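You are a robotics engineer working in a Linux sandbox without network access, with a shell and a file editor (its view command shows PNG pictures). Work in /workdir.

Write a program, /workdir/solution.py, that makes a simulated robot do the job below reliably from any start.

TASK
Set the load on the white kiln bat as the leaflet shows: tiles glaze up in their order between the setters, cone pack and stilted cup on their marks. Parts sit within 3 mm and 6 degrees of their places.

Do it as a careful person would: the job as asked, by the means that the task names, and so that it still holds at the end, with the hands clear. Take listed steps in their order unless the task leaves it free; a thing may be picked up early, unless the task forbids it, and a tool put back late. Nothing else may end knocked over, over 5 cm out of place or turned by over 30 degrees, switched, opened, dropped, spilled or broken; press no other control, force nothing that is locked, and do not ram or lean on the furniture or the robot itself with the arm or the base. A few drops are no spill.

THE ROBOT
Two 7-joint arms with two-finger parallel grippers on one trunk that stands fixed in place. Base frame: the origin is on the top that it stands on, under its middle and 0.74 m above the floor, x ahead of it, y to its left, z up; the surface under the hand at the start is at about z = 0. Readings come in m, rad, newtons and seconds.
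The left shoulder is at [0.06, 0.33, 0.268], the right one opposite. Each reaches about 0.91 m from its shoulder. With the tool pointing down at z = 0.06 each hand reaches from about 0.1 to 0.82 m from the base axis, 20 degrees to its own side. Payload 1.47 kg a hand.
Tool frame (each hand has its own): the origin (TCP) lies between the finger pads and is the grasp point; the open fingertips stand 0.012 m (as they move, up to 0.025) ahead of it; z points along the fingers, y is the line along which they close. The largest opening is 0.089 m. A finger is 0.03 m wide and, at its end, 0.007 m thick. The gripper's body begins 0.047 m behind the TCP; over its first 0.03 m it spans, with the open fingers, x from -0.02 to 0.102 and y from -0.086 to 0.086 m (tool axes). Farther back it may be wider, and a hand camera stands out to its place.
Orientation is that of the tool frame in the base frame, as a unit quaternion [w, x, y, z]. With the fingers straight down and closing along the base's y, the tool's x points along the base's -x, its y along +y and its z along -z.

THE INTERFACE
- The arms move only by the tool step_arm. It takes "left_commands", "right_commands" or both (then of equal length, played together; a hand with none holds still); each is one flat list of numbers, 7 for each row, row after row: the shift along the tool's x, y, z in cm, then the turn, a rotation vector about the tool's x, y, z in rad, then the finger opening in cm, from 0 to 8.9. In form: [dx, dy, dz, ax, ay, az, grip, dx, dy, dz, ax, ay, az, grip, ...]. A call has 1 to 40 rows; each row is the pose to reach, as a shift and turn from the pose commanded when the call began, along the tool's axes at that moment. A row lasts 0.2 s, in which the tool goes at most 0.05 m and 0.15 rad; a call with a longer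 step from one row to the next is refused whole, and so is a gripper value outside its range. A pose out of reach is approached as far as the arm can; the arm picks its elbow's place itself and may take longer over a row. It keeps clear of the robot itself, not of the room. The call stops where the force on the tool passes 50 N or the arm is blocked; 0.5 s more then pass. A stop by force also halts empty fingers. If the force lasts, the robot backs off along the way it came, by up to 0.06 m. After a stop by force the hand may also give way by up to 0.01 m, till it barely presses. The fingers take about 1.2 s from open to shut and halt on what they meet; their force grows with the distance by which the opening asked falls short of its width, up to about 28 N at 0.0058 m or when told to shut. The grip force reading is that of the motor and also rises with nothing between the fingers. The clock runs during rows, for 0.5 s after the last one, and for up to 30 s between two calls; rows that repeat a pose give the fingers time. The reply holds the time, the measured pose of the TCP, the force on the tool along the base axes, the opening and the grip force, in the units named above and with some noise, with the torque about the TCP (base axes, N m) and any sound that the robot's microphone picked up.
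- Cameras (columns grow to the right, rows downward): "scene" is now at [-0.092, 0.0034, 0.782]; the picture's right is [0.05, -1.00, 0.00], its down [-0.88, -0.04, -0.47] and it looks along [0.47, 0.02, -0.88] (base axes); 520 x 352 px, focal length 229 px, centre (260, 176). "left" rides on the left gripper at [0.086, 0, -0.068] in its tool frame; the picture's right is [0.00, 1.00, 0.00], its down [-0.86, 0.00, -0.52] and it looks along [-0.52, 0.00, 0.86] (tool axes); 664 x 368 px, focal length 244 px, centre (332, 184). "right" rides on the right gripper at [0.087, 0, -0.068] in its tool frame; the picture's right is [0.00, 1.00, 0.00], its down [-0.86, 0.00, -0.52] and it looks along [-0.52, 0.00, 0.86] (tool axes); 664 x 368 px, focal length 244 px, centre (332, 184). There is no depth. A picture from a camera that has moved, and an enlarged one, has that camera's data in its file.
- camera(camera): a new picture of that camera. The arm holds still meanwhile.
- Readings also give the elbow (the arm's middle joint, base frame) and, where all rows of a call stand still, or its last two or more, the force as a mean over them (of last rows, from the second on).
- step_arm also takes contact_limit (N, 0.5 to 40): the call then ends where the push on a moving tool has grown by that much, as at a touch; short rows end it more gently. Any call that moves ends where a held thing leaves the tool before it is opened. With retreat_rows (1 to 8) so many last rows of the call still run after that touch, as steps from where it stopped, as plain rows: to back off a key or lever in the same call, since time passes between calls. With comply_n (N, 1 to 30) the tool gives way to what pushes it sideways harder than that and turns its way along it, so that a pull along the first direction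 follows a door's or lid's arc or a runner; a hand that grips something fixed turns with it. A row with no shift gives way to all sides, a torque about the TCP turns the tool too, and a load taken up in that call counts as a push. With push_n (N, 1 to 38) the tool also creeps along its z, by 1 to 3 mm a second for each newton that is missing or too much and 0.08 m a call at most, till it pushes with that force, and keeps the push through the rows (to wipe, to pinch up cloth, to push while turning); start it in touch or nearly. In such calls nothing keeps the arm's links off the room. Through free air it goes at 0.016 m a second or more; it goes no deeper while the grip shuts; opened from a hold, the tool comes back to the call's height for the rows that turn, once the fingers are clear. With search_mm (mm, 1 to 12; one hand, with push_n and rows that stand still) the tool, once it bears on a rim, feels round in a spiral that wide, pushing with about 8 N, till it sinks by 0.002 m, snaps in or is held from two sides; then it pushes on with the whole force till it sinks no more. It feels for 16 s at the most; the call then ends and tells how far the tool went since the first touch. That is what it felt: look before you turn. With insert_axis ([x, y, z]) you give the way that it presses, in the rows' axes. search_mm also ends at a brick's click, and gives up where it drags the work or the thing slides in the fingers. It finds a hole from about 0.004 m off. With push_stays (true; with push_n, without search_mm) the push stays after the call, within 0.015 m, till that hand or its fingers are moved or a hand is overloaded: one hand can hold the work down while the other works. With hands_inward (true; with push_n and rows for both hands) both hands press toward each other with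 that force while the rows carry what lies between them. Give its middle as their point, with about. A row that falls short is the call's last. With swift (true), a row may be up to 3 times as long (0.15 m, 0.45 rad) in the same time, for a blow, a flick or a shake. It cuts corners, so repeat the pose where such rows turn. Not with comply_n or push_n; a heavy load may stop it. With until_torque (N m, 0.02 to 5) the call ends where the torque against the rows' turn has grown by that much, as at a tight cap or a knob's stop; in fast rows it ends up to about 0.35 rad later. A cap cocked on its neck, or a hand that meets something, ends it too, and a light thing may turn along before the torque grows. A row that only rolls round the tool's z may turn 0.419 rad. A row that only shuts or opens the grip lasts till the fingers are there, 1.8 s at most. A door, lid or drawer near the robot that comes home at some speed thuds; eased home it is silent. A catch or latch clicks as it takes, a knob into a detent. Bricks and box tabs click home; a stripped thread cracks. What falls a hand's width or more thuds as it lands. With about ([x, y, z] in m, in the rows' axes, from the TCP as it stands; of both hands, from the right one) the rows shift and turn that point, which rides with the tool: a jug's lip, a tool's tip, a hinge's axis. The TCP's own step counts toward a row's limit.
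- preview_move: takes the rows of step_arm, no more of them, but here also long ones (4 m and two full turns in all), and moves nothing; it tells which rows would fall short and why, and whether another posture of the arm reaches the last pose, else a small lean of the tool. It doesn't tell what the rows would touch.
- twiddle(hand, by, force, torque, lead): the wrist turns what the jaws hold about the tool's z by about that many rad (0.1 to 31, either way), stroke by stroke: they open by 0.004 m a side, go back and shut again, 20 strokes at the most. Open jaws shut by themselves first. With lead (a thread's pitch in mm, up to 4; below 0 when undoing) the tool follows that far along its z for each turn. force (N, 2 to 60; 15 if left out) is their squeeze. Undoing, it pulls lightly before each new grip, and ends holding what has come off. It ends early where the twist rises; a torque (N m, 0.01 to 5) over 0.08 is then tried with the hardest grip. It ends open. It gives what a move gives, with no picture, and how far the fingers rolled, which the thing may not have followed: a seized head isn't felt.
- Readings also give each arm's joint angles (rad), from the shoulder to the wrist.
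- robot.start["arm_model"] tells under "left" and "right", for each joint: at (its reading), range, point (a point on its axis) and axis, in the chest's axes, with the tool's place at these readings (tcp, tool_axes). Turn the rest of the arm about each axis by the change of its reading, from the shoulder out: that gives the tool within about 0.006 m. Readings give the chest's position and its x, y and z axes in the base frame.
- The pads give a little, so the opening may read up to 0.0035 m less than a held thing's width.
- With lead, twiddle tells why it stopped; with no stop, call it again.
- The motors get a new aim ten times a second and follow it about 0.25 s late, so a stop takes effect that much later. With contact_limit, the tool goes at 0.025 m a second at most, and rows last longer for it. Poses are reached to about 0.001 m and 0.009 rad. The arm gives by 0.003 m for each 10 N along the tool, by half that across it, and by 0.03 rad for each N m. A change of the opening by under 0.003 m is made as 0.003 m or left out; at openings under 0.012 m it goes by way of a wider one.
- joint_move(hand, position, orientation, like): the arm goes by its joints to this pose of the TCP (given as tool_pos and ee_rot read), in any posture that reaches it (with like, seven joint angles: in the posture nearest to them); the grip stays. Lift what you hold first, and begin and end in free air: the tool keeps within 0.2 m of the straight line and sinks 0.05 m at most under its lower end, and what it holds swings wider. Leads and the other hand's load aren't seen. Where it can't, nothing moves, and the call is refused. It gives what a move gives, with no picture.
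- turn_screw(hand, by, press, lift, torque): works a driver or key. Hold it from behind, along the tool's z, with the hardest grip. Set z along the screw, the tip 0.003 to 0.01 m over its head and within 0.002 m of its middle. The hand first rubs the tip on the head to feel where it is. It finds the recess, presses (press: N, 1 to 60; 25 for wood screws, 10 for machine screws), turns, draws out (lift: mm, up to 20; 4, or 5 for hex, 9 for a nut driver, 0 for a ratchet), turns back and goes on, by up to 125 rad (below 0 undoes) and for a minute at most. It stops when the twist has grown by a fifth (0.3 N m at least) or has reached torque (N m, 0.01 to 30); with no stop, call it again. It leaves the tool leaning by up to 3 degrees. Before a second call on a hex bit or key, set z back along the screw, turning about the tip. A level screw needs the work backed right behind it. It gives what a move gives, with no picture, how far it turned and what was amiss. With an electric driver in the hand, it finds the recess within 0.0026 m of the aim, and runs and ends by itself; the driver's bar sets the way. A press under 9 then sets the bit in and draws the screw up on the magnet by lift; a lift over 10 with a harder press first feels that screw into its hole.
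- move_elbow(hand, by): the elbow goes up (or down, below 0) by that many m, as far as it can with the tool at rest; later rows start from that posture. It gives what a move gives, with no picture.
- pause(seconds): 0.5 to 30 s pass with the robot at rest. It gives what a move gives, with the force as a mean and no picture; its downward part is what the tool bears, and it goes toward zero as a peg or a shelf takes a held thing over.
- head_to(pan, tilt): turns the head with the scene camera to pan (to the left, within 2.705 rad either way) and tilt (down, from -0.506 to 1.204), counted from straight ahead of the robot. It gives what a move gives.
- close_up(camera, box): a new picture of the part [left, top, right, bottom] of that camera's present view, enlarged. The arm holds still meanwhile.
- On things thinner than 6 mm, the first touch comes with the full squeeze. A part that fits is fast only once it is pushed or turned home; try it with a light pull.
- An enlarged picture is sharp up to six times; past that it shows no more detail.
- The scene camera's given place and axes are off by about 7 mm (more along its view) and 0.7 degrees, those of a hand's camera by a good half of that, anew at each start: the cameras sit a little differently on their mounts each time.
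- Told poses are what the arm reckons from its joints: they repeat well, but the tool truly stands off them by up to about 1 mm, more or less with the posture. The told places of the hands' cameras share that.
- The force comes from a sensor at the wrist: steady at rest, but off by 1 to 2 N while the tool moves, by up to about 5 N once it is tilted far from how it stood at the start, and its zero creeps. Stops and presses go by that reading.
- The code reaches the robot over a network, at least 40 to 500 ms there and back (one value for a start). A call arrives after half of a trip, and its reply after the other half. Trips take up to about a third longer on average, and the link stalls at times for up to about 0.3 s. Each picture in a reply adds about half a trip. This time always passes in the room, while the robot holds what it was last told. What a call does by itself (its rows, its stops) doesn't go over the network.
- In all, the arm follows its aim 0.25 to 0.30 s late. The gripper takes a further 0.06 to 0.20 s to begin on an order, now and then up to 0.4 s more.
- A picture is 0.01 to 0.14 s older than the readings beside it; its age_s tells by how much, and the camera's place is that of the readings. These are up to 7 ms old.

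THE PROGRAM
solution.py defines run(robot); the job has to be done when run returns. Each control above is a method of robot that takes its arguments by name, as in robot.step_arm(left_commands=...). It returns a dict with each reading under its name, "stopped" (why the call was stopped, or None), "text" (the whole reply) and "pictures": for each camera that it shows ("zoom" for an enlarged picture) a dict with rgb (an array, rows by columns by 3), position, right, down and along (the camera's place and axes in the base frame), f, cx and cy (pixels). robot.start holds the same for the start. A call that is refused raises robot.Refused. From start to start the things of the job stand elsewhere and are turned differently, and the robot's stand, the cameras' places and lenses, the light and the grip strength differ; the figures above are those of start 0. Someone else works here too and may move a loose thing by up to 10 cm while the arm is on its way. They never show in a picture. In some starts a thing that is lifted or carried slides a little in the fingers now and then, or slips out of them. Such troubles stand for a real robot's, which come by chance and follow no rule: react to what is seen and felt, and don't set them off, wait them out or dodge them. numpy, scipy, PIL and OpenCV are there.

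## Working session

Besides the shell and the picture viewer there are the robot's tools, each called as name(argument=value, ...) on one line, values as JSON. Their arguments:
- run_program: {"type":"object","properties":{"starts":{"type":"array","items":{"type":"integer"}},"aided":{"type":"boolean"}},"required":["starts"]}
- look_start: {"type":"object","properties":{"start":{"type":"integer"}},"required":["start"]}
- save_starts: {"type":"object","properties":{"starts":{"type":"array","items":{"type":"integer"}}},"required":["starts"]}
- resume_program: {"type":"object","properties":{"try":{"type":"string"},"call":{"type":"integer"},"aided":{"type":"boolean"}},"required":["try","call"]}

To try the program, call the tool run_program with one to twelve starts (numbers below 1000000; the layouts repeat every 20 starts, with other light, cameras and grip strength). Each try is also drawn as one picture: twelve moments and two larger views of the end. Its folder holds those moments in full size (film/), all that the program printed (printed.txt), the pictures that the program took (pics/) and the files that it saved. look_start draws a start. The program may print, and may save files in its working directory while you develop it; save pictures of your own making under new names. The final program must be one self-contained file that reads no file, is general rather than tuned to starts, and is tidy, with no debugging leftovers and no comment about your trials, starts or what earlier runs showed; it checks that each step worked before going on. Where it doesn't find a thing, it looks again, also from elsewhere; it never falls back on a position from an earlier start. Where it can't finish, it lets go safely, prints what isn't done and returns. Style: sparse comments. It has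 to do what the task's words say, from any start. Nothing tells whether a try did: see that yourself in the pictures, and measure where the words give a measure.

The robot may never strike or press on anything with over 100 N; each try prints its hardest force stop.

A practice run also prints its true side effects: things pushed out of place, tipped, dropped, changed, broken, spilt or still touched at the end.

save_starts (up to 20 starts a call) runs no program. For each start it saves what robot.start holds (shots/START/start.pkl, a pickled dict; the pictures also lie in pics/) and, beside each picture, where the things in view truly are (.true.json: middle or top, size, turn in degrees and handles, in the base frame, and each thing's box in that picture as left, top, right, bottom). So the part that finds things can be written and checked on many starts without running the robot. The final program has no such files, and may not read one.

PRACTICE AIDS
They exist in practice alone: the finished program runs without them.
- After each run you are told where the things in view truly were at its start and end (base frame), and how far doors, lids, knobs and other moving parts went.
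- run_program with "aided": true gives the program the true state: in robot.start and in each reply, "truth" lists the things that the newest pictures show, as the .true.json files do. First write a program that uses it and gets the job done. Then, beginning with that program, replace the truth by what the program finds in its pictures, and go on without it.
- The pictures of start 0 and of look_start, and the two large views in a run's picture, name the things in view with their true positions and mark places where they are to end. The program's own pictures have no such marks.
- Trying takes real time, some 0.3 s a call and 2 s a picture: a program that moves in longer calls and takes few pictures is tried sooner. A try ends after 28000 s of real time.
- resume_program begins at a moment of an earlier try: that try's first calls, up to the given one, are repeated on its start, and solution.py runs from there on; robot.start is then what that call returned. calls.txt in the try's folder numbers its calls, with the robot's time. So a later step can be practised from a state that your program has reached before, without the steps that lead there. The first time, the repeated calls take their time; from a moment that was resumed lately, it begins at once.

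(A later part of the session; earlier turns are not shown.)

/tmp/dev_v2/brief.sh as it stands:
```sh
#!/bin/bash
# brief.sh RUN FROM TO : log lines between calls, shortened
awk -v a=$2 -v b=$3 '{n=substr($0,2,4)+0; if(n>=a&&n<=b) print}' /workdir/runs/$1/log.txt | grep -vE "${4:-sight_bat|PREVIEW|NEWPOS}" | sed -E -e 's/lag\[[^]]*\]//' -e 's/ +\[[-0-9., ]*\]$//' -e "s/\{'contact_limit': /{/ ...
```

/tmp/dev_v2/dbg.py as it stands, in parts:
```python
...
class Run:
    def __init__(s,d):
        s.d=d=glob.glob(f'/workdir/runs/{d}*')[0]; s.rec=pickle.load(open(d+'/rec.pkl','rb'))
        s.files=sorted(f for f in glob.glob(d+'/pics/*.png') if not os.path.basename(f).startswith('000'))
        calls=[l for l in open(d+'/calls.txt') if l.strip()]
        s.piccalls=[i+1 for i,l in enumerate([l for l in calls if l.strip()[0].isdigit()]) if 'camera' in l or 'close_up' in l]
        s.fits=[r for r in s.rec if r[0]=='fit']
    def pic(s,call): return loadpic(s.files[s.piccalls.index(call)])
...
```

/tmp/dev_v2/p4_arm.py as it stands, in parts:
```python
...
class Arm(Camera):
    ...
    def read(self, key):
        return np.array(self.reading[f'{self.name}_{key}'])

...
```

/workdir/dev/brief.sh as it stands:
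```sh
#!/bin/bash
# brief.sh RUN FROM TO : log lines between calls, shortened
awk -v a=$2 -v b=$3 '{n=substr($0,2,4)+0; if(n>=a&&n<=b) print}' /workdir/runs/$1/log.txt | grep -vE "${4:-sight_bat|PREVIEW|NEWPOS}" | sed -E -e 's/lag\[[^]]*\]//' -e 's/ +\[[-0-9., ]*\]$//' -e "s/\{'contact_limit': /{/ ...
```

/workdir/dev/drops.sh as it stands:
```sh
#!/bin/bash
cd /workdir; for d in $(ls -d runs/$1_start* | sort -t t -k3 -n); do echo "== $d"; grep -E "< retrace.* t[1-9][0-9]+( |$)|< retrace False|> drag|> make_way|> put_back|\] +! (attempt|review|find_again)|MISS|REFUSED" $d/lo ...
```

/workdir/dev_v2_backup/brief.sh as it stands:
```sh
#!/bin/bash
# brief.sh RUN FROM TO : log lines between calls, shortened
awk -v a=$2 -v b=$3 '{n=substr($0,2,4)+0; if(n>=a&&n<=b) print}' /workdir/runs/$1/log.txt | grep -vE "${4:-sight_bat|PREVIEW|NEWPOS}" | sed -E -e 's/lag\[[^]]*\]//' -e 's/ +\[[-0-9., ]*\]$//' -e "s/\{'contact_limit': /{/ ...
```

run_program(starts=[14], aided=true)

```text
start 14: the program ran to its end; ended at 1877 s after 722 calls; force stops 0; side effects: none; picture: runs/020_start14/film.png
truly, at the start (base frame, m): test kiln bat middle [0.282, 0.135, 0.022], turned 116.0 degrees; blue unfired tile middle [0.439, 0.011, 0.026], turned -89.0 degrees; tile setter middle [0.277, 0.368, 0.035], turned -85.0 degrees; yellow unfired tile middle [0.438, 0.091, 0.026], turned -89.0 degrees; tile setter middle [0.398, 0.423, 0.035], turned 79.0 degrees; green unfired tile middle [0.435, 0.251, 0.026], turned -89.0 degrees; tile setter middle [0.286, -0.112, 0.035], turned -84.0 degrees; pink unfired tile middle [0.437, 0.171, 0.026], turned -89.0 degrees; witness cone pack middle [0.451, -0.074, 0.041], turned -89.0 degrees; three point stilt middle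 [0.382, -0.075, 0.02], turned -89.0 degrees; teal unfired cup middle [0.429, -0.159, 0.036], turned -89.0 degrees; kiln load leaflet middle [0.631, 0.131, 0.133], turned -86.0 degrees; kiln load ware board middle [0.349, 0.129, 0.01], turned -89.0 degrees
truly, at the end (base frame, m): test kiln bat middle [0.282, 0.135, 0.022], turned 116.0 degrees; blue unfired tile middle [0.307, 0.085, 0.034], turned -64.0 degrees; tile setter middle [0.307, 0.085, 0.081], turned -64.0 degrees; yellow unfired tile middle [0.307, 0.085, 0.07], turned -64.0 degrees; tile setter middle [0.307, 0.086, 0.117], turned 116.0 degrees; green unfired tile middle [0.307, 0.086, 0.106], turned -64.0 degrees; tile setter middle [0.307, 0.086, 0.045], turned -64.0 degrees; pink unfired tile middle [0.307, 0.086, 0.142], turned 26.0 degrees; witness cone pack middle [0.22, 0.18, 0.057], turned 116.0 degrees; three point stilt middle [0.278, 0.205, 0.036], turned -124.0 degrees; teal unfired cup middle [0.274, 0.207, 0.067], turned -73.0 degrees; blue towel middle [0.377, 0.591, 0.019], its own corners [[0.434, 0.673, 0.001], [0.484, 0.526, 0.002], [0.388, 0.516, 0.029], [0.263, 0.631, 0.001]], 25% lying open; folded teal t-shirt middle [0.155, -0.618, 0.031], turned -89.0 degrees; teal t-shirt middle [0.318, -0.365, 0.035], its own corners (two of the hem, then the upper outer ends) [[0.238, -0.359, 0.002], [0.317, -0.339, 0.001], [0.336, -0.463, 0.001], [0.258, -0.291, 0.003]], the middle of its top edge [0.411, -0.417, 0.002], 18% lying open; folded teal t-shirt middle [0.164, -0.613, 0.01], turned -91.0 degrees
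At the cone pack: no hand can take the cone pack as it lies.
At the cone pack: no hand can take the cone pack as it lies.
At the cone pack: no hand can take the cone pack as it lies.
At the cone pack: the right arm stopped: stopped in row 19 (right hand): the force on the tool changed by as much as was .
At the cone pack: the cone pack does not sit rightly in the fingers.
At the stilt: the right arm stopped: stopped in row 20 (right hand): the force on the tool changed by as much as was .
The load is set.
calls 722 sim 1877s real 882s
```

```bash
cd /workdir; dev/drops.sh 020
```

```text
== runs/020_start14
47 < retrace True blue tile(414,25,20 y2 t16) TRUE[414, 24, 27] y-87 t17
142 < retrace True yellow tile(342,82,64 y109 t8) TRUE[343, 83, 71] y-70 t10
199 < retrace True setter(311,308,26 y100 t12) TRUE[315, 309, 43] y-80 t13
372 < retrace True pink tile(417,144,16 y57 t7) TRUE[416, 143, 24] y-32 t15
437 < retrace True cone pack(376,7,41 y4 t78) TRUE[348, 5, 37] y-174 t101
437 > drag cone pack(376,7,41 y4 t78)
443 ! review Mishap('no hand can take the cone pack as it lies')
451 < retrace True cone pack(370,7,41 y-174 t79) TRUE[343, 4, 37] y-173 t101
451 > drag cone pack(370,7,41 y-174 t79)
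457 ! review Mishap('no hand can take the cone pack as it lies')
465 < retrace True cone pack(375,7,39 y33 t89) TRUE[346, 5, 40] y-174 t90
465 > drag cone pack(375,7,39 y33 t89)
471 ! review Mishap('no hand can take the cone pack as it lies')
479 < retrace True cone pack(398,11,21 y20 t58) TRUE[407, -11, 37] y21 t58
```

```bash
cd /workdir; dev/brief.sh 020_start14 425 560 'sight_bat|PREVIEW|NEWPOS|[lr] [0-9]+r->.*[^P]$' 150 | grep -vE "^[0-9]+ [lr] [0-9]+r->[^S]*$" | head -60; cat > dev/t20.py <<'E'
exec(open('/workdir/dev/dbg.py').read())
run=sys.argv[1]; calls=list(map(int,sys.argv[2:]))
R=Run(run); ims=[]
for c in calls:
    cs=[k for k in R.piccalls if k<=c]; ims.append(cv2.resize(R.pic(cs[-1])['rgb'],(664,368)))
while len(ims)%3: ims.append(ims[0]*0)
cv2.imwrite('/tmp/a.png',np.vstack([np.hstack(ims[i:i+3]) for i in range(0,len(ims),3)])[...,::-1])
E
sed -i "s|glob.glob(f'/workdir/runs/{d}\*')\[0\]|f'/workdir/runs/{d}'|" dev/dbg.py; python3 dev/t20.py 020_start14 433 435 437 461 463 465
```

```text
425 < pick  q0.85,0.89 grip[-0.9, 0.1, 0.1, 0.1, 0.1, -0.3] bias[0.6, -0.0, 1.2, 0.0, 0.8, 0.0] 
426 DROP cone pack (414.2,-2.0,97.2 y-39.8 t0.3)
429 LANDED cone pack  TRUE[348, 5, 37] y-174.0 t101 gap 14
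429 ! attempt Mishap('the cone pack slipped out of the fingers')
429 > recover
431 > find_again cone pack (414.5,-1.7,97.0 y-39.7 t0.5)
431 > retrace cone pack (414.5,-1.7,97.0 y-39.7 t0.5)
437 TRI 3 views (354.0,1.5,13.5 y-162.8 t1.6) 0.44
437 TRI 3 views (376.4,7.8,41.9 y4.7 t79.0) 0.89
437 < retrace True cone pack(376.5,7.7,41.9 y4.7 t78.9) TRUE[348, 5, 37] y-174.0 t101 cpu10.5
437 > review
437 > set_aside cone pack(376.5,7.7,41.9 y4.7 t78.9) [48 items]
437 > approach cone pack(376.5,7.7,41.9 y4.7 t78.9) [48 items]
437 < set_aside False  
437 > drag cone pack(376.5,7.7,41.9 y4.7 t78.9)
443 ! drag Mishap('no hand can take the cone pack as it lies')
443 ! review Mishap('no hand can take the cone pack as it lies')
443 > recover
445 > find_again cone pack (376.5,7.7,41.9 y4.7 t78.9)
445 > retrace cone pack (376.5,7.7,41.9 y4.7 t78.9)
451 TRI 3 views (349.5,13.8,16.6 y-19.9 t1.5) 0.37
451 TRI 3 views (370.9,7.7,41.5 y-174.0 t79.5) 0.89
451 < retrace True cone pack(370.9,7.7,41.6 y-174.0 t79.4) TRUE[343, 4, 37] y-173.0 t101 cpu10.7
451 > review
451 > set_aside cone pack(370.9,7.7,41.6 y-174.0 t79.4) [48 items]
451 > approach cone pack(370.9,7.7,41.6 y-174.0 t79.4) [48 items]
451 < set_aside False  
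451 > drag cone pack(370.9,7.7,41.6 y-174.0 t79.4)
457 ! drag Mishap('no hand can take the cone pack as it lies')
457 ! review Mishap('no hand can take the cone pack as it lies')
457 > recover
459 > find_again cone pack (370.9,7.7,41.6 y-174.0 t79.4)
459 > retrace cone pack (370.9,7.7,41.6 y-174.0 t79.4)
465 TRI 3 views (360.2,23.2,10.5 y-78.5 t2.7) 0.38
465 TRI 3 views (375.0,7.7,39.1 y31.7 t89.7) 0.94
465 < retrace True cone pack(375.0,7.8,39.1 y33.6 t89.8) TRUE[346, 5, 40] y-174.0 t90 cpu10.1
465 > review
465 > set_aside cone pack(375.0,7.8,39.1 y33.6 t89.8) [48 items]
465 > approach cone pack(375.0,7.8,39.1 y33.6 t89.8) [48 items]
465 < set_aside False  
465 > drag cone pack(375.0,7.8,39.1 y33.6 t89.8)
471 ! drag Mishap('no hand can take the cone pack as it lies')
471 ! review Mishap('no hand can take the cone pack as it lies')
471 > recover
473 > find_again cone pack (375.0,7.8,39.1 y33.6 t89.8)
473 > retrace cone pack (375.0,7.8,39.1 y33.6 t89.8)
479 TRI 3 views (400.9,4.7,37.0 y20.6 t1.9) 0.6
479 TRI 3 views (398.2,11.5,21.0 y20.5 t57.2) 0.96
479 < retrace True cone pack(398.2,11.7,21.5 y20.5 t58.5) TRUE[407, -11, 37] y21.0 t58 cpu9.4
479 > review
479 > set_aside cone pack(398.2,11.7,21.5 y20.5 t58.5) [48 items]
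479 > approach cone pack(398.2,11.7,21.5 y20.5 t58.5) [48 items]
484 < measure  cone pack(398.5,11.1,20.1 y-159.3 t61.8)q0.93,0.95 TRUE[407, -11, 37] y21.0 t58 
488 < measure  cone pack(398.5,10.9,20.5 y-159.4 t62.0)q0.95,0.93 TRUE[407, -11, 37] y21.0 t58 
488 < approach plan(right c9.1 G(0.0,-2.4,28.5 y-90.0 t25.8) o72,72 (407.0,-11.5,36.1 y110.6 t36.2)->(284.3,-110.8,40.5 y141.2 t25.8))  cpu9.9
489 ! pick Mishap('the right arm stopped: stopped in row 19 (right hand): the force on the tool changed by as much as was ')
489 ! set_aside Mishap('the right arm stopped: stopped in row 19 (right hand): the force on the tool changed by as much as was ')
489 ! review Mishap('the right arm stopped: stopped in row 19 (right hand): the force on the tool changed by as much as was ')
489 > recover
490 > review
```

View /tmp/a.png

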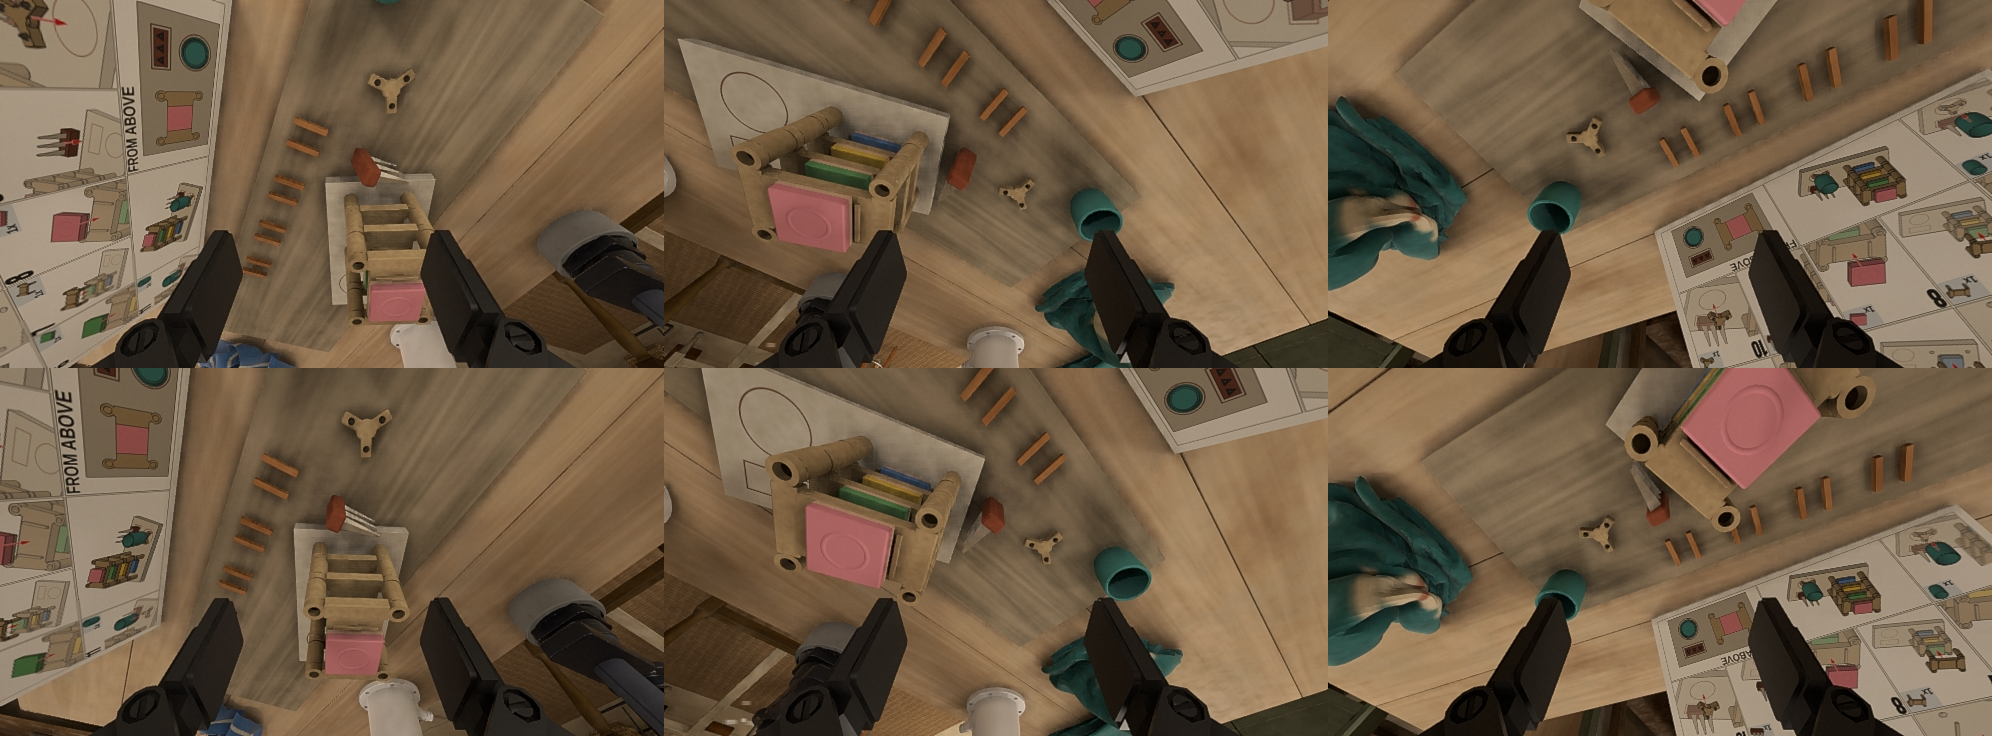

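run_program(starts=[1,5,9,17,18,3], aided=true)

```text
start 1: the program ran to its end; ended at 3762 s after 1330 calls; force stops 0; side effects: none; picture: runs/021_start1/film.png
truly, at the start (base frame, m): test kiln bat middle [0.249, 0.021, 0.022], turned -84.0 degrees; blue unfired tile middle [0.401, -0.083, 0.026], turned -84.0 degrees; tile setter middle [0.208, 0.258, 0.035], turned -80.0 degrees; yellow unfired tile middle [0.393, -0.004, 0.026], turned -84.0 degrees; tile setter middle [0.336, 0.282, 0.035], turned -90.0 degrees; green unfired tile middle [0.376, 0.155, 0.026], turned -84.0 degrees; tile setter middle [0.259, -0.219, 0.035], turned -79.0 degrees; pink unfired tile middle [0.384, 0.076, 0.026], turned -84.0 degrees; witness cone pack middle [0.421, -0.167, 0.041], turned -84.0 degrees; three point stilt middle [0.352, -0.174, 0.02], turned -84.0 degrees; teal unfired cup middle [0.407, -0.254, 0.036], turned -84.0 degrees; kiln load leaflet middle [0.59, 0.046, 0.133], turned -91.0 degrees; kiln load ware board middle [0.301, 0.027, 0.01], turned -84.0 degrees; teal t-shirt middle [0.268, -0.465, 0.035], its own corners (two of the hem, then the upper outer ends) [[0.188, -0.459, 0.002], [0.267, -0.439, 0.001], [0.286, -0.563, 0.001], [0.208, -0.391, 0.003]], the middle of its top edge [0.361, -0.517, 0.002], 18% lying open
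truly, at the end (base frame, m): test kiln bat middle [0.249, 0.021, 0.022], turned -84.0 degrees; blue unfired tile middle [0.244, 0.074, 0.034], turned -84.0 degrees; tile setter middle [0.244, 0.076, 0.045], turned -84.0 degrees; yellow unfired tile middle [0.243, 0.075, 0.07], turned -84.0 degrees; tile setter middle [0.244, 0.076, 0.081], turned -84.0 degrees; green unfired tile middle [0.324, 0.13, 0.028], turned -90.0 degrees; tile setter middle [0.259, -0.219, 0.035], turned -79.0 degrees; pink unfired tile middle [0.384, 0.076, 0.026], turned -84.0 degrees; witness cone pack middle [0.421, -0.167, 0.041], turned -84.0 degrees; three point stilt middle [0.352, -0.174, 0.02], turned -84.0 degrees; teal unfired cup middle [0.407, -0.254, 0.036], turned -84.0 degrees; blue towel middle [0.327, 0.491, 0.019], its own corners [[0.384, 0.573, 0.001], [0.434, 0.426, 0.002], [0.338, 0.416, 0.029], [0.213, 0.531, 0.001]], 25% lying open; teal t-shirt middle [0.268, -0.465, 0.035], its own corners (two of the hem, then the upper outer ends) [[0.188, -0.459, 0.002], [0.267, -0.439, 0.001], [0.286, -0.563, 0.001], [0.208, -0.391, 0.003]], the middle of its top edge [0.361, -0.517, 0.002], 18% lying open; folded teal t-shirt middle [0.105, -0.718, 0.031], turned -89.0 degrees; folded teal t-shirt middle [0.114, -0.713, 0.01], turned -91.0 degrees
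At the green tile: the green tile was not found.
At the green tile: the green tile was not found.
At the green tile: the green tile was not found.
At the green tile: the green tile was not found.
At the green tile: the green tile was not found.
At the green tile: the green tile was not found.
At the green tile: the green tile was not found.
At the green tile: the green tile was not found.
At the green tile: the green tile was not found.
At the green tile: the green tile was not found.
At the green tile: the green tile was not found.
At the green tile: the green tile was not found.
At the green tile: the green tile was not found.
Stopped: gave up on the green tile. Not done: green tile, setter, pink tile, cone pack, stilt, cup.
calls 1330 sim 3762s real 1894s

start 5: the program ran to its end; ended at 1176 s after 621 calls; force stops 0; side effects: none; picture: runs/021_start5/film.png
truly, at the start (base frame, m): test kiln bat middle [0.307, 0.13, 0.022], turned -92.0 degrees; blue unfired tile middle [0.442, 0.005, 0.026], turned -92.0 degrees; tile setter middle [0.301, 0.371, 0.035], turned -88.0 degrees; yellow unfired tile middle [0.446, 0.085, 0.026], turned -92.0 degrees; tile setter middle [0.452, 0.418, 0.035], turned -15.0 degrees; green unfired tile middle [0.452, 0.245, 0.026], turned -92.0 degrees; tile setter middle [0.282, -0.109, 0.035], turned -87.0 degrees; pink unfired tile middle [0.449, 0.165, 0.026], turned -92.0 degrees; witness cone pack middle [0.449, -0.08, 0.041], turned -92.0 degrees; three point stilt middle [0.38, -0.078, 0.02], turned -92.0 degrees; teal unfired cup middle [0.423, -0.164, 0.036], turned -92.0 degrees; kiln load leaflet middle [0.627, 0.088, 0.133], turned -89.0 degrees; kiln load ware board middle [0.359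, 0.128, 0.01], turned -92.0 degrees
truly, at the end (base frame, m): test kiln bat middle [0.307, 0.13, 0.022], turned -92.0 degrees; tile setter middle [0.309, 0.184, 0.045], turned -92.0 degrees; yellow unfired tile middle [0.309, 0.185, 0.07], turned -92.0 degrees; tile setter middle [0.309, 0.184, 0.081], turned -92.0 degrees; green unfired tile middle [0.31, 0.186, 0.106], turned -92.0 degrees; tile setter middle [0.309, 0.185, 0.117], turned -92.0 degrees; pink unfired tile middle [0.309, 0.185, 0.142], turned -92.0 degrees; witness cone pack middle [0.341, 0.06, 0.057], turned -92.0 degrees; three point stilt middle [0.285, 0.062, 0.036], turned -92.0 degrees; teal unfired cup middle [0.28, 0.062, 0.067], turned -96.0 degrees; blue towel middle [0.377, 0.591, 0.019], its own corners [[0.434, 0.673, 0.001], [0.484, 0.526, 0.002], [0.388, 0.516, 0.029], [0.263, 0.631, 0.001]], 25% lying open; folded teal t-shirt middle [0.155, -0.618, 0.031], turned -89.0 degrees; teal t-shirt middle [0.318, -0.365, 0.035], its own corners (two of the hem, then the upper outer ends) [[0.238, -0.359, 0.002], [0.317, -0.339, 0.001], [0.336, -0.463, 0.001], [0.258, -0.292, 0.003]], the middle of its top edge [0.411, -0.417, 0.002], 18% lying open; folded teal t-shirt middle [0.163, -0.613, 0.01], turned -91.0 degrees
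At the setter: the setter is not where it was.
The load is set.
calls 621 sim 1176s real 598s

start 9: the program ran to its end; ended at 3726 s after 1228 calls; force stops 0; side effects: none; picture: runs/021_start9/film.png
truly, at the start (base frame, m): test kiln bat middle [0.258, 0.031, 0.022], turned -88.0 degrees; blue unfired tile middle [0.403, -0.083, 0.026], turned -88.0 degrees; tile setter middle [0.224, 0.236, 0.035], turned 27.0 degrees; yellow unfired tile middle [0.4, -0.003, 0.026], turned -88.0 degrees; tile setter middle [0.363, 0.285, 0.035], turned -94.0 degrees; green unfired tile middle [0.394, 0.156, 0.026], turned -88.0 degrees; tile setter middle [0.251, -0.209, 0.035], turned -83.0 degrees; pink unfired tile middle [0.397, 0.076, 0.026], turned -88.0 degrees; witness cone pack middle [0.416, -0.168, 0.041], turned -88.0 degrees; three point stilt middle [0.347, -0.17, 0.02], turned -88.0 degrees; teal unfired cup middle [0.388, -0.264, 0.036], turned 152.0 degrees; kiln load ware board middle [0.31, 0.033, 0.01], turned -88.0 degrees; kiln load leaflet middle [0.581, -0.04, 0.133], turned -93.0 degrees; teal t-shirt middle [0.268, -0.465, 0.035], its own corners (two of the hem, then the upper outer ends) [[0.188, -0.459, 0.002], [0.267, -0.439, 0.001], [0.286, -0.563, 0.001], [0.208, -0.392, 0.003]], the middle of its top edge [0.361, -0.517, 0.002], 18% lying open
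truly, at the end (base frame, m): test kiln bat middle [0.258, 0.031, 0.022], turned -88.0 degrees; blue unfired tile middle [0.257, 0.086, 0.034], turned -88.0 degrees; tile setter middle [0.256, 0.085, 0.045], turned 92.0 degrees; yellow unfired tile middle [0.345, 0.065, 0.027], turned -79.0 degrees; tile setter middle [0.363, 0.285, 0.035], turned -94.0 degrees; green unfired tile middle [0.394, 0.156, 0.026], turned -88.0 degrees; tile setter middle [0.251, -0.209, 0.035], turned -83.0 degrees; pink unfired tile middle [0.397, 0.077, 0.026], turned -87.0 degrees; witness cone pack middle [0.416, -0.168, 0.041], turned -88.0 degrees; three point stilt middle [0.347, -0.171, 0.02], turned -88.0 degrees; teal unfired cup middle [0.388, -0.264, 0.036], turned 152.0 degrees; teal t-shirt middle [0.268, -0.465, 0.035], its own corners (two of the hem, then the upper outer ends) [[0.188, -0.459, 0.002], [0.267, -0.439, 0.001], [0.286, -0.563, 0.001], [0.208, -0.392, 0.003]], the middle of its top edge [0.361, -0.517, 0.002], 18% lying open; blue towel middle [0.327, 0.491, 0.019], its own corners [[0.384, 0.573, 0.001], [0.434, 0.426, 0.002], [0.338, 0.416, 0.029], [0.213, 0.531, 0.001]], 25% lying open; folded teal t-shirt middle [0.105, -0.718, 0.031], turned -89.0 degrees; folded teal t-shirt middle [0.113, -0.713, 0.01], turned -91.0 degrees
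At the yellow tile: no hand can take the yellow tile as it lies.
At the yellow tile: the yellow tile was not found.
At the yellow tile: the yellow tile was not found.
At the yellow tile: the yellow tile was not found.
At the yellow tile: the yellow tile was not found.
At the yellow tile: the yellow tile was not found.
At the yellow tile: the yellow tile was not found.
At the yellow tile: the yellow tile was not found.
At the yellow tile: the yellow tile was not found.
At the yellow tile: the yellow tile was not found.
At the yellow tile: the yellow tile was not found.
At the yellow tile: the yellow tile was not found.
At the yellow tile: the yellow tile was not found.
Stopped: gave up on the yellow tile. Not done: yellow tile, setter, green tile, setter, pink tile, cone pack, stilt, cup.
calls 1228 sim 3726s real 1875s

start 17: the program ran to its end; ended at 3955 s after 1364 calls; force stops 0; side effects: none; picture: runs/021_start17/film.png
truly, at the start (base frame, m): test kiln bat middle [0.25, 0.015, 0.022], turned -91.0 degrees; blue unfired tile middle [0.387, -0.108, 0.026], turned -91.0 degrees; tile setter middle [0.238, 0.255, 0.035], turned -87.0 degrees; yellow unfired tile middle [0.389, -0.028, 0.026], turned -91.0 degrees; tile setter middle [0.38, 0.304, 0.035], turned 20.0 degrees; green unfired tile middle [0.392, 0.132, 0.026], turned -91.0 degrees; tile setter middle [0.229, -0.225, 0.035], turned -86.0 degrees; pink unfired tile middle [0.39, 0.052, 0.026], turned -91.0 degrees; witness cone pack middle [0.393, -0.175, 0.041], turned -5.0 degrees; three point stilt middle [0.327, -0.192, 0.02], turned -91.0 degrees; teal unfired cup middle [0.388, -0.286, 0.036], turned 44.0 degrees; kiln load leaflet middle [0.554, -0.002,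 0.133], turned -91.0 degrees; kiln load ware board middle [0.302, 0.014, 0.01], turned -91.0 degrees; teal t-shirt middle [0.268, -0.465, 0.035], its own corners (two of the hem, then the upper outer ends) [[0.188, -0.459, 0.002], [0.267, -0.439, 0.001], [0.286, -0.563, 0.001], [0.208, -0.391, 0.003]], the middle of its top edge [0.361, -0.517, 0.002], 18% lying open; blue towel middle [0.327, 0.491, 0.019], its own corners [[0.384, 0.573, 0.001], [0.434, 0.426, 0.002], [0.338, 0.416, 0.029], [0.213, 0.531, 0.001]], 25% lying open
truly, at the end (base frame, m): test kiln bat middle [0.25, 0.015, 0.022], turned -91.0 degrees; blue unfired tile middle [0.251, 0.068, 0.034], turned -91.0 degrees; tile setter middle [0.251, 0.07, 0.045], turned -91.0 degrees; yellow unfired tile middle [0.252, 0.07, 0.07], turned -91.0 degrees; tile setter middle [0.251, 0.069, 0.081], turned -91.0 degrees; green unfired tile middle [0.357, 0.104, 0.023], turned -53.0 degrees; tile setter middle [0.229, -0.225, 0.035], turned -86.0 degrees; pink unfired tile middle [0.39, 0.052, 0.026], turned -91.0 degrees; witness cone pack middle [0.393, -0.175, 0.041], turned -5.0 degrees; three point stilt middle [0.327, -0.192, 0.02], turned -91.0 degrees; teal unfired cup middle [0.388, -0.286, 0.036], turned 44.0 degrees; blue towel middle [0.327, 0.491, 0.019], its own corners [[0.384, 0.573, 0.001], [0.434, 0.426, 0.002], [0.338, 0.416, 0.029], [0.213, 0.531, 0.001]], 25% lying open; teal t-shirt middle [0.268, -0.465, 0.035], its own corners (two of the hem, then the upper outer ends) [[0.188, -0.459, 0.002], [0.267, -0.439, 0.001], [0.286, -0.563, 0.001], [0.208, -0.391, 0.003]], the middle of its top edge [0.361, -0.517, 0.002], 18% lying open; folded teal t-shirt middle [0.105, -0.718, 0.031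], turned -89.0 degrees; folded teal t-shirt middle [0.114, -0.713, 0.01], turned -91.0 degrees
At the green tile: the green tile was not found.
At the green tile: the green tile was not found.
At the green tile: the green tile was not found.
At the green tile: the green tile was not found.
At the green tile: the green tile was not found.
At the green tile: the green tile was not found.
At the green tile: the green tile was not found.
At the green tile: the green tile was not found.
At the green tile: the green tile was not found.
At the green tile: the green tile was not found.
At the green tile: the green tile was not found.
At the green tile: the green tile was not found.
At the green tile: the green tile was not found.
Stopped: gave up on the green tile. Not done: green tile, setter, pink tile, cone pack, stilt, cup.
calls 1364 sim 3955s real 1911s

start 18: the program ran to its end; ended at 3535 s after 1310 calls; force stops 0; side effects: none; picture: runs/021_start18/film.png
truly, at the start (base frame, m): test kiln bat middle [0.233, 0.12, 0.022], turned -88.0 degrees; blue unfired tile middle [0.377, 0.005, 0.026], turned -88.0 degrees; tile setter middle [0.208, 0.359, 0.035], turned -84.0 degrees; yellow unfired tile middle [0.374, 0.085, 0.026], turned -88.0 degrees; tile setter middle [0.338, 0.414, 0.035], turned 27.0 degrees; green unfired tile middle [0.368, 0.245, 0.026], turned -88.0 degrees; tile setter middle [0.225, -0.121, 0.035], turned -83.0 degrees; pink unfired tile middle [0.371, 0.165, 0.026], turned -88.0 degrees; witness cone pack middle [0.39, -0.08, 0.041], turned -88.0 degrees; three point stilt middle [0.321, -0.082, 0.02], turned -88.0 degrees; teal unfired cup middle [0.382, -0.166, 0.036], turned -82.0 degrees; kiln load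 leaflet middle [0.576, 0.212, 0.133], turned -88.0 degrees; blue towel middle [0.327, 0.591, 0.019], its own corners [[0.384, 0.673, 0.001], [0.434, 0.526, 0.002], [0.338, 0.516, 0.029], [0.213, 0.631, 0.001]], 25% lying open; kiln load ware board middle [0.285, 0.122, 0.01], turned -88.0 degrees
truly, at the end (base frame, m): test kiln bat middle [0.233, 0.12, 0.022], turned -88.0 degrees; blue unfired tile middle [0.231, 0.174, 0.034], turned -88.0 degrees; tile setter middle [0.231, 0.174, 0.045], turned -88.0 degrees; yellow unfired tile middle [0.231, 0.175, 0.07], turned -88.0 degrees; tile setter middle [0.232, 0.174, 0.081], turned -88.0 degrees; green unfired tile middle [0.231, 0.175, 0.106], turned -88.0 degrees; tile setter middle [0.232, 0.175, 0.117], turned -88.0 degrees; pink unfired tile middle [0.362, 0.197, 0.023], turned -76.0 degrees; witness cone pack middle [0.39, -0.08, 0.041], turned -88.0 degrees; three point stilt middle [0.321, -0.082, 0.02], turned -88.0 degrees; teal unfired cup middle [0.382, -0.166, 0.036], turned -82.0 degrees; blue towel middle [0.327, 0.591, 0.019], its own corners [[0.384, 0.673, 0.001], [0.434, 0.526, 0.002], [0.338, 0.516, 0.029], [0.213, 0.631, 0.001]], 25% lying open; teal t-shirt middle [0.268, -0.365, 0.035], its own corners (two of the hem, then the upper outer ends) [[0.188, -0.359, 0.002], [0.267, -0.339, 0.001], [0.286, -0.463, 0.001], [0.208, -0.292, 0.003]], the middle of its top edge [0.361, -0.417, 0.002], 18% lying open; folded teal t-shirt middle [0.105, -0.618, 0.031], turned -89.0 degrees; folded teal t-shirt middle [0.113, -0.613, 0.01], turned -91.0 degrees
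At the pink tile: the pink tile was not found.
At the pink tile: the pink tile was not found.
At the pink tile: the pink tile was not found.
At the pink tile: the pink tile was not found.
At the pink tile: the pink tile was not found.
At the pink tile: the pink tile was not found.
At the pink tile: the pink tile was not found.
At the pink tile: the pink tile was not found.
At the pink tile: the pink tile was not found.
At the pink tile: the pink tile was not found.
At the pink tile: the pink tile was not found.
At the pink tile: the pink tile was not found.
At the pink tile: the pink tile was not found.
Stopped: gave up on the pink tile. Not done: pink tile, cone pack, stilt, cup.
calls 1310 sim 3535s real 1692s

start 3: the program ran to its end; ended at 1972 s after 889 calls; force stops 0; side effects: none; picture: runs/021_start3/film.png
truly, at the start (base frame, m): test kiln bat middle [0.301, 0.021, 0.022], turned -91.0 degrees; blue unfired tile middle [0.439, -0.101, 0.026], turned -91.0 degrees; tile setter middle [0.289, 0.261, 0.035], turned -87.0 degrees; yellow unfired tile middle [0.441, -0.021, 0.026], turned -91.0 degrees; tile setter middle [0.429, 0.31, 0.035], turned 24.0 degrees; green unfired tile middle [0.443, 0.139, 0.026], turned -91.0 degrees; tile setter middle [0.282, -0.218, 0.035], turned -86.0 degrees; pink unfired tile middle [0.442, 0.059, 0.026], turned -91.0 degrees; witness cone pack middle [0.443, -0.171, 0.041], turned -78.0 degrees; three point stilt middle [0.379, -0.185, 0.02], turned -91.0 degrees; teal unfired cup middle [0.424, -0.271, 0.036], turned -91.0 degrees; kiln load leaflet middle [0.625, 0.018, 0.133], turned -92.0 degrees; kiln load ware board middle [0.353, 0.02, 0.01], turned -91.0 degrees; teal t-shirt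 middle [0.318, -0.465, 0.035], its own corners (two of the hem, then the upper outer ends) [[0.238, -0.459, 0.002], [0.317, -0.439, 0.001], [0.336, -0.563, 0.001], [0.258, -0.391, 0.003]], the middle of its top edge [0.411, -0.517, 0.002], 18% lying open; blue towel middle [0.377, 0.491, 0.019], its own corners [[0.434, 0.573, 0.001], [0.484, 0.426, 0.002], [0.388, 0.416, 0.029], [0.263, 0.531, 0.001]], 25% lying open
truly, at the end (base frame, m): test kiln bat middle [0.301, 0.021, 0.022], turned -91.0 degrees; blue unfired tile middle [0.302, 0.075, 0.034], turned -91.0 degrees; tile setter middle [0.302, 0.076, 0.045], turned -91.0 degrees; yellow unfired tile middle [0.302, 0.077, 0.07], turned -91.0 degrees; tile setter middle [0.303, 0.076, 0.081], turned -91.0 degrees; green unfired tile middle [0.302, 0.077, 0.106], turned -91.0 degrees; tile setter middle [0.302, 0.077, 0.117], turned -91.0 degrees; pink unfired tile middle [0.302, 0.077, 0.142], turned -91.0 degrees; witness cone pack middle [0.341, -0.265, 0.041], turned -65.0 degrees; three point stilt middle [0.274, -0.05, 0.036], turned 149.0 degrees; teal unfired cup middle [0.277, -0.046, 0.067], turned -95.0 degrees; teal t-shirt middle [0.318, -0.465, 0.035], its own corners (two of the hem, then the upper outer ends) [[0.238, -0.459, 0.002], [0.317, -0.439, 0.001], [0.336, -0.563, 0.001], [0.258, -0.391, 0.003]], the middle of its top edge [0.411, -0.517, 0.002], 18% lying open; blue towel middle [0.377, 0.491, 0.019], its own corners [[0.434, 0.573, 0.001], [0.484, 0.426, 0.002], [0.388, 0.416, 0.029], [0.263, 0.531, 0.001]], 25% lying open; folded teal t-shirt middle [0.155, -0.718, 0.031], turned -89.0 degrees; folded teal t-shirt middle [0.164, -0.713, 0.01], turned -91.0 degrees
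At the setter: the left arm stopped: stopped in row 15 (left hand): the force on the tool changed by as much as was a.
At the stilt: the stilt does not settle on its place.
The cone pack sits 5.4 mm and 0.9 degrees off.
At the last check: no hand can take the cone pack as it lies.
At the last check: no hand can take the cone pack as it lies.
At the last check: no hand can take the cone pack as it lies.
At the last check: no hand can take the cone pack as it lies.
At the last check: no hand can take the cone pack as it lies.
At the last check: no hand can take the cone pack as it lies.
At the last check: no hand can take the cone pack as it lies.
At the last check: no hand can take the cone pack as it lies.
At the last check: no hand can take the cone pack as it lies.
At the last check: no hand can take the cone pack as it lies.
At the last check: no hand can take the cone pack as it lies.
At the last check: no hand can take the cone pack as it lies.
At the last check: no hand can take the cone pack as it lies.
At the last check: no hand can take the cone pack as it lies.
Stopped: gave up on the last check. Not done: cone pack.
calls 889 sim 1972s real 1026s
```

```bash
cd /workdir; dev/drops.sh 021 120 9
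```

```text
== runs/021_start1
47 < retrace True blue tile(331,10,21 y96 t25) TRUE[333, 12, 28] y-84 t26
99 < retrace True setter(239,117,29 y103 t14) TRUE[238, 122, 46] y-77 t15
154 < retrace True yellow tile(336,35,19 y96 t20) TRUE[337, 36, 26] y-83 t21
252 < retrace False 
262 < retrace False 
270 < retrace False 
281 < retrace False 
292 < retrace False 
303 < retrace False 
== runs/021_start3
70 ! attempt Mishap('the left arm stopped: stopped in row 15 (left hand): the force on the tool changed by as much as wa
96 < retrace True setter(309,163,26 y92 t10) TRUE[308, 166, 43] y-88 t10
152 < retrace True yellow tile(392,34,20 y-0 t21) TRUE[393, 35, 26] y-89 t20
248 < retrace True green tile(410,119,17 y81 t13) TRUE[408, 119, 23] y-99 t13
303 < retrace True setter(308,-132,26 y93 t10) TRUE[308, -136, 43] y-86 t10
556 ! attempt Mishap('the stilt does not settle on its place')
556 > put_back
634 < inspect  MISS cone pack(62,36,0 y0) err 5.4mm 0.9deg SEAT cup(67,-23,15 y30) err 0.6mm 0.0deg 
634 > make_way cone pack(337,-42,28 y-89) (336,-47,28 y-90)
== runs/021_start5
47 < retrace True blue tile(391,84,19 y88 t21) TRUE[393, 84, 27] y-92 t22
83 ! attempt Mishap('the setter is not where it was')
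156 < retrace True yellow tile(413,111,16 y91 t11) TRUE[411, 112, 23] y-90 t12
252 < retrace True green tile(393,214,20 y87 t23) TRUE[395, 214, 27] y-92 t24
307 < retrace True setter(313,-17,26 y86 t10) TRUE[312, -20, 43] y-94 t10
510 < retrace True stilt(325,-11,20 y12 t28) TRUE[328, -15, 26] y-111 t28
== runs/021_start9
48 < retrace True blue tile(389,-56,17 y1 t13) TRUE[389, -55, 24] y-89 t13
100 < retrace True setter(245,165,32 y52 t18) TRUE[249, 169, 48] y52 t18
156 < retrace True yellow tile(318,55,53 y-74 t90) TRUE[308, 54, 53] y-74 t90
156 > drag yellow tile(318,55,53 y-74 t90)
161 ! review Mishap('no hand can take the yellow tile as it lies')
169 < retrace False 
179 < retrace False 
187 < retrace False 
196 < retrace False 
== runs/021_start17
47 < retrace True blue tile(372,-72,25 y1 t14) TRUE[371, -74, 32] y-89 t15
142 < retrace True yellow tile(289,69,47 y89 t51) TRUE[294, 70, 51] y-91 t52
238 < retrace False 
248 < retrace False 
256 < retrace False 
265 < retrace False 
275 < retrace False 
288 < retrace False 
298 < retrace False 
== runs/021_start18
57 < retrace True blue tile(365,28,17 y2 t15) TRUE[365, 31, 24] y-88 t15
115 < retrace True setter(286,370,40 y-87 t28) TRUE[287, 363, 54] y-87 t28
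172 < retrace True yellow tile(347,98,17 y3 t10) TRUE[347, 99, 24] y-87 t16
295 < retrace True green tile(306,205,23 y1 t26) TRUE[310, 206, 28] y-88 t27
392 < retrace False 
402 < retrace False 
410 < retrace False 
419 < retrace False 
432 < retrace False 
```

```bash
cd /workdir; for s in 1 9 17 18 5 3; do echo == $s; grep -E "DROP|LANDED" runs/021_start$s/log.txt | grep -E "tile" | sed -E -e 's/^\[ *[0-9]+ +[0-9.]+\] *//' -e 's/ gap.*//' -e 's/ y[-0-9.]+//' -e 's/ t0\.[0-9]\)/)/' | paste - - | sed -E 's/LANDED [a-z]+ tile +//'; done; dev/brief.sh 021_start9 156 170 | head -20; dev/brief.sh 021_start3 480 660 'sight_bat|PREVIEW|NEWPOS|TRI|> recover|regauge|sight_place' 140| grep -vE "^[0-9]+ [lr] [0-9]+r->" | head -50
```

```text
== 1
DROP blue tile (329.7,11.1,43.4)	TRUE[333, 12, 28] t26
DROP yellow tile (333.6,36.8,78.7)	TRUE[337, 36, 26] t21
DROP green tile (266.4,84.8,114.9)	TRUE[324, 130, 28] t159
== 9
DROP blue tile (389.1,-56.1,39.7)	TRUE[389, -55, 24] t13
DROP yellow tile (300.5,51.8,79.2)	TRUE[308, 54, 53] t90
== 17
DROP blue tile (371.8,-70.1,44.0)	TRUE[371, -74, 32] t15
DROP yellow tile (276.7,58.1,79.7)	TRUE[294, 70, 51] t52
DROP green tile (298.4,81.0,115.6)	TRUE[357, 104, 23] t169
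== 18
DROP blue tile (364.5,30.0,43.8)	TRUE[365, 31, 24] t15
DROP yellow tile (347.6,97.6,44.0)	TRUE[347, 99, 24] t16
DROP green tile (315.7,205.7,115.0)	TRUE[310, 206, 28] t27
DROP pink tile (304.5,175.4,150.9)	TRUE[362, 197, 23] t169
== 5
DROP blue tile (396.5,84.3,43.9)	TRUE[393, 84, 27] t22
DROP yellow tile (412.8,111.9,57.8)	TRUE[411, 112, 23] t12
DROP green tile (399.0,212.8,114.8)	TRUE[395, 214, 27] t24
DROP pink tile (450.8,165.8,49.2)	TRUE[449, 165, 26] t0
== 3
DROP blue tile (358.7,23.6,44.1)	TRUE[358, 24, 34] t0
DROP yellow tile (358.5,34.4,79.4)	TRUE[393, 35, 26] t20
DROP green tile (423.1,124.6,76.6)	TRUE[408, 119, 23] t13
DROP pink tile (433.2,63.0,93.8)	TRUE[433, 63, 26] t0
156 TRI 3 views (289.9,47.6,25.3 y15.8 t0.3) 0.39
156 TRI 3 views (318.0,55.8,53.7 y-74.1 t90.0) 0.83
156 < retrace True yellow tile(318.0,55.8,53.7 y-74.1 t90.0) TRUE[308, 54, 53] y-74.0 t90 cpu4.6
156 > review
156 > set_aside yellow tile(318.0,55.8,53.7 y-74.1 t90.0) [4 items]
156 > approach yellow tile(318.0,55.8,53.7 y-74.1 t90.0) [4 items]
156 < set_aside False  
156 > drag yellow tile(318.0,55.8,53.7 y-74.1 t90.0)
157 l 15r->(312.3,54.2,133.0 y0.0)  gap0.0 
158 l 2r->(311.8,54.3,133.0 y0.2 t0.1)  gap0.0    
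159 l 17r->(312.3,54.2,93.0 y0.0)  gap0.0  {2.5} STOP row 14 (left hand): the force on the tool changed by as much as was asked; the
160 l 11r->(341.6,62.4,102.4 y0.2 t0.1)  gap0.0  {'push_n': 3}  
161 l 8r->(341.6,62.3,147.9 y0.2 t0.1)  gap0.0    
161 ! drag Mishap('no hand can take the yellow tile as it lies')
161 ! review Mishap('no hand can take the yellow tile as it lies')
161 > recover
162 l 2r->(341.2,62.1,147.7 y0.2 t0.2)  gap14.0    
163 l 8r->(341.2,62.1,207.5 y0.2 t0.2)  gap14.0    
163 > find_again yellow tile (318.0,55.8,53.7 y-74.1 t90.0)
163 > retrace yellow tile (318.0,55.8,53.7 y-74.1 t90.0)
482 < measure  stilt(319.5,-86.3,28.0 y28.5)q0.95,0.95 TRUE[322, -87, 36] y-91.0 t0 
482 < approach plan(left c2.7 G(0.0,5.5,25.6 y180.0) o57,57 (316.9,-81.5,53.6 y-151.5)->(273.8,-51.8,53.6 y-30.7))  
486 < pick  q0.83,0.84 grip[1.0, -0.2, 0.2, -0.0, -0.5, -0.5] bias[0.4, -0.0, -0.3, 0.0, -0.1, 0.0] 
487 DROP stilt (316.3,-82.1,97.8 y40.0 t0.1)
490 LANDED stilt  TRUE[318, -88, 36] y-98.0 t0 gap 33
490 ! attempt Mishap('the stilt slipped out of the fingers')
492 > find_again stilt (316.3,-82.1,97.8 y40.0 t0.1)
492 > retrace stilt (316.3,-82.1,97.8 y40.0 t0.1)
498 < retrace True stilt(315.4,-86.8,28.0 y22.7) TRUE[318, -88, 36] y-98.0 t0 cpu2.1
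498 > review
502 < measure  pink tile(302.9,76.1,136.0 y-90.8)q0.95,0.99,0.99 TRUE[302, 77, 142] y-91.0 t0 
503 < measure  cone pack(338.0,-47.6,28.0 y-90.4)q0.89,0.88,0.88 TRUE[337, -47, 57] y-90.0 t0 
503 < inspect  SEAT pink tile(-55.3,-0.6,108.0 y0.2) err 0.7mm 0.2deg SEAT cone pack(67.8,36.6,0.0 y0.5) err 0.6mm 0.5deg 
503 > attempt stilt step
503 > approach stilt(315.4,-86.8,28.0 y22.7) [(277.4,-46.8,28.0 y-91.0)]
507 < measure  stilt(315.4,-87.0,28.0 y21.9)q1.00,0.99 TRUE[318, -88, 36] y-98.0 t0 
507 < approach plan(left c2.7 G(0.0,5.5,25.6 y180.0) o57,57 (313.4,-81.9,53.6 y-158.1)->(274.6,-51.5,53.6 y-31.0))  
511 < pick  q0.85,0.85 grip[-0.2, -0.3, 0.2, -0.2, -0.1, 1.0] bias[0.7, -0.1, -0.6, 0.0, -0.1, 0.1] 
520 < lower 0.0048  
527 < lower 0.0026  
534 < lower 0.0028  
541 < lower 0.0028  
548 < lower 0.0028  
555 < lower 0.0026  
556 ! attempt Mishap('the stilt does not settle on its place')
556 > put_back
560 ! lower Mishap('the stilt slipped out of the fingers')
560 ! put_back Mishap('the stilt slipped out of the fingers')
560 ! recover Mishap('the stilt slipped out of the fingers')
562 > find_again stilt (316.3,-87.6,30.9 y22.9 t0.3)
562 > retrace stilt (316.3,-87.6,30.9 y22.9 t0.3)
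568 < retrace True stilt(321.5,-89.7,28.0 y10.8) TRUE[324, -91, 36] y-108.0 t0 cpu1.9
568 > review
568 > set_aside stilt(321.5,-89.7,28.0 y10.8) [19 items]
568 > approach stilt(321.5,-89.7,28.0 y10.8) [19 items]
572 < measure  stilt(321.6,-89.4,28.0 y11.6)q0.98,0.97 TRUE[324, -91, 36] y-108.0 t0 
572 < approach plan(left c0.1 G(0.0,5.5,25.6 y0.0) o57,57 (326.8,-91.1,53.6 y-108.4)->(435.4,309.8,37.6 y-96.4))  
576 < pick  q0.78,0.78 grip[-0.6, 0.9, -0.0, -0.1, 0.3, 0.1] bias[-0.0, 0.0, 0.0, 0.0, 0.1, -0.0] 
580 < lower -0.0003  
583 < measure  stilt(429.4,309.9,12.0 y-96.2)q0.97,0.97 TRUE[433, 309, 20] y-96.0 t0 
583 < set_aside True  cpu1.1
586 < measure  pink tile(302.5,76.3,136.0 y-90.8)q0.88,0.99,0.99 TRUE[302, 77, 142] y-91.0 t0 
587 < measure  cone pack(337.7,-47.4,28.0 y-90.3)q0.88,0.88,0.88 TRUE[337, -47, 57] y-90.0 t0 
587 < inspect  SEAT pink tile(-55.1,-0.5,108.0 y0.1) err 0.6mm 0.1deg SEAT cone pack(68.0,36.6,0.0 y0.6) err 0.6mm 0.6deg 
587 > attempt stilt step
587 > approach stilt(429.4,309.9,12.0 y-96.2) [(277.1,-46.5,28.0 y-90.9)]
591 < measure  stilt(429.5,310.2,12.0 y-96.2)q0.96,0.96 TRUE[433, 309, 20] y-96.0 t0 
591 < approach plan(left c4.2 G(0.0,5.5,25.6 y0.0) o57,57 (435.0,309.6,37.6 y-96.2)->(274.3,-51.2,53.6 y149.1))  
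595 < pick  q0.82,0.82 grip[0.3, 0.9, -0.1, 0.3, -0.2, -0.6] bias[0.0, 0.0, 0.0, 0.0, -0.0, 0.0] 
600 < lower 0.0004  
```

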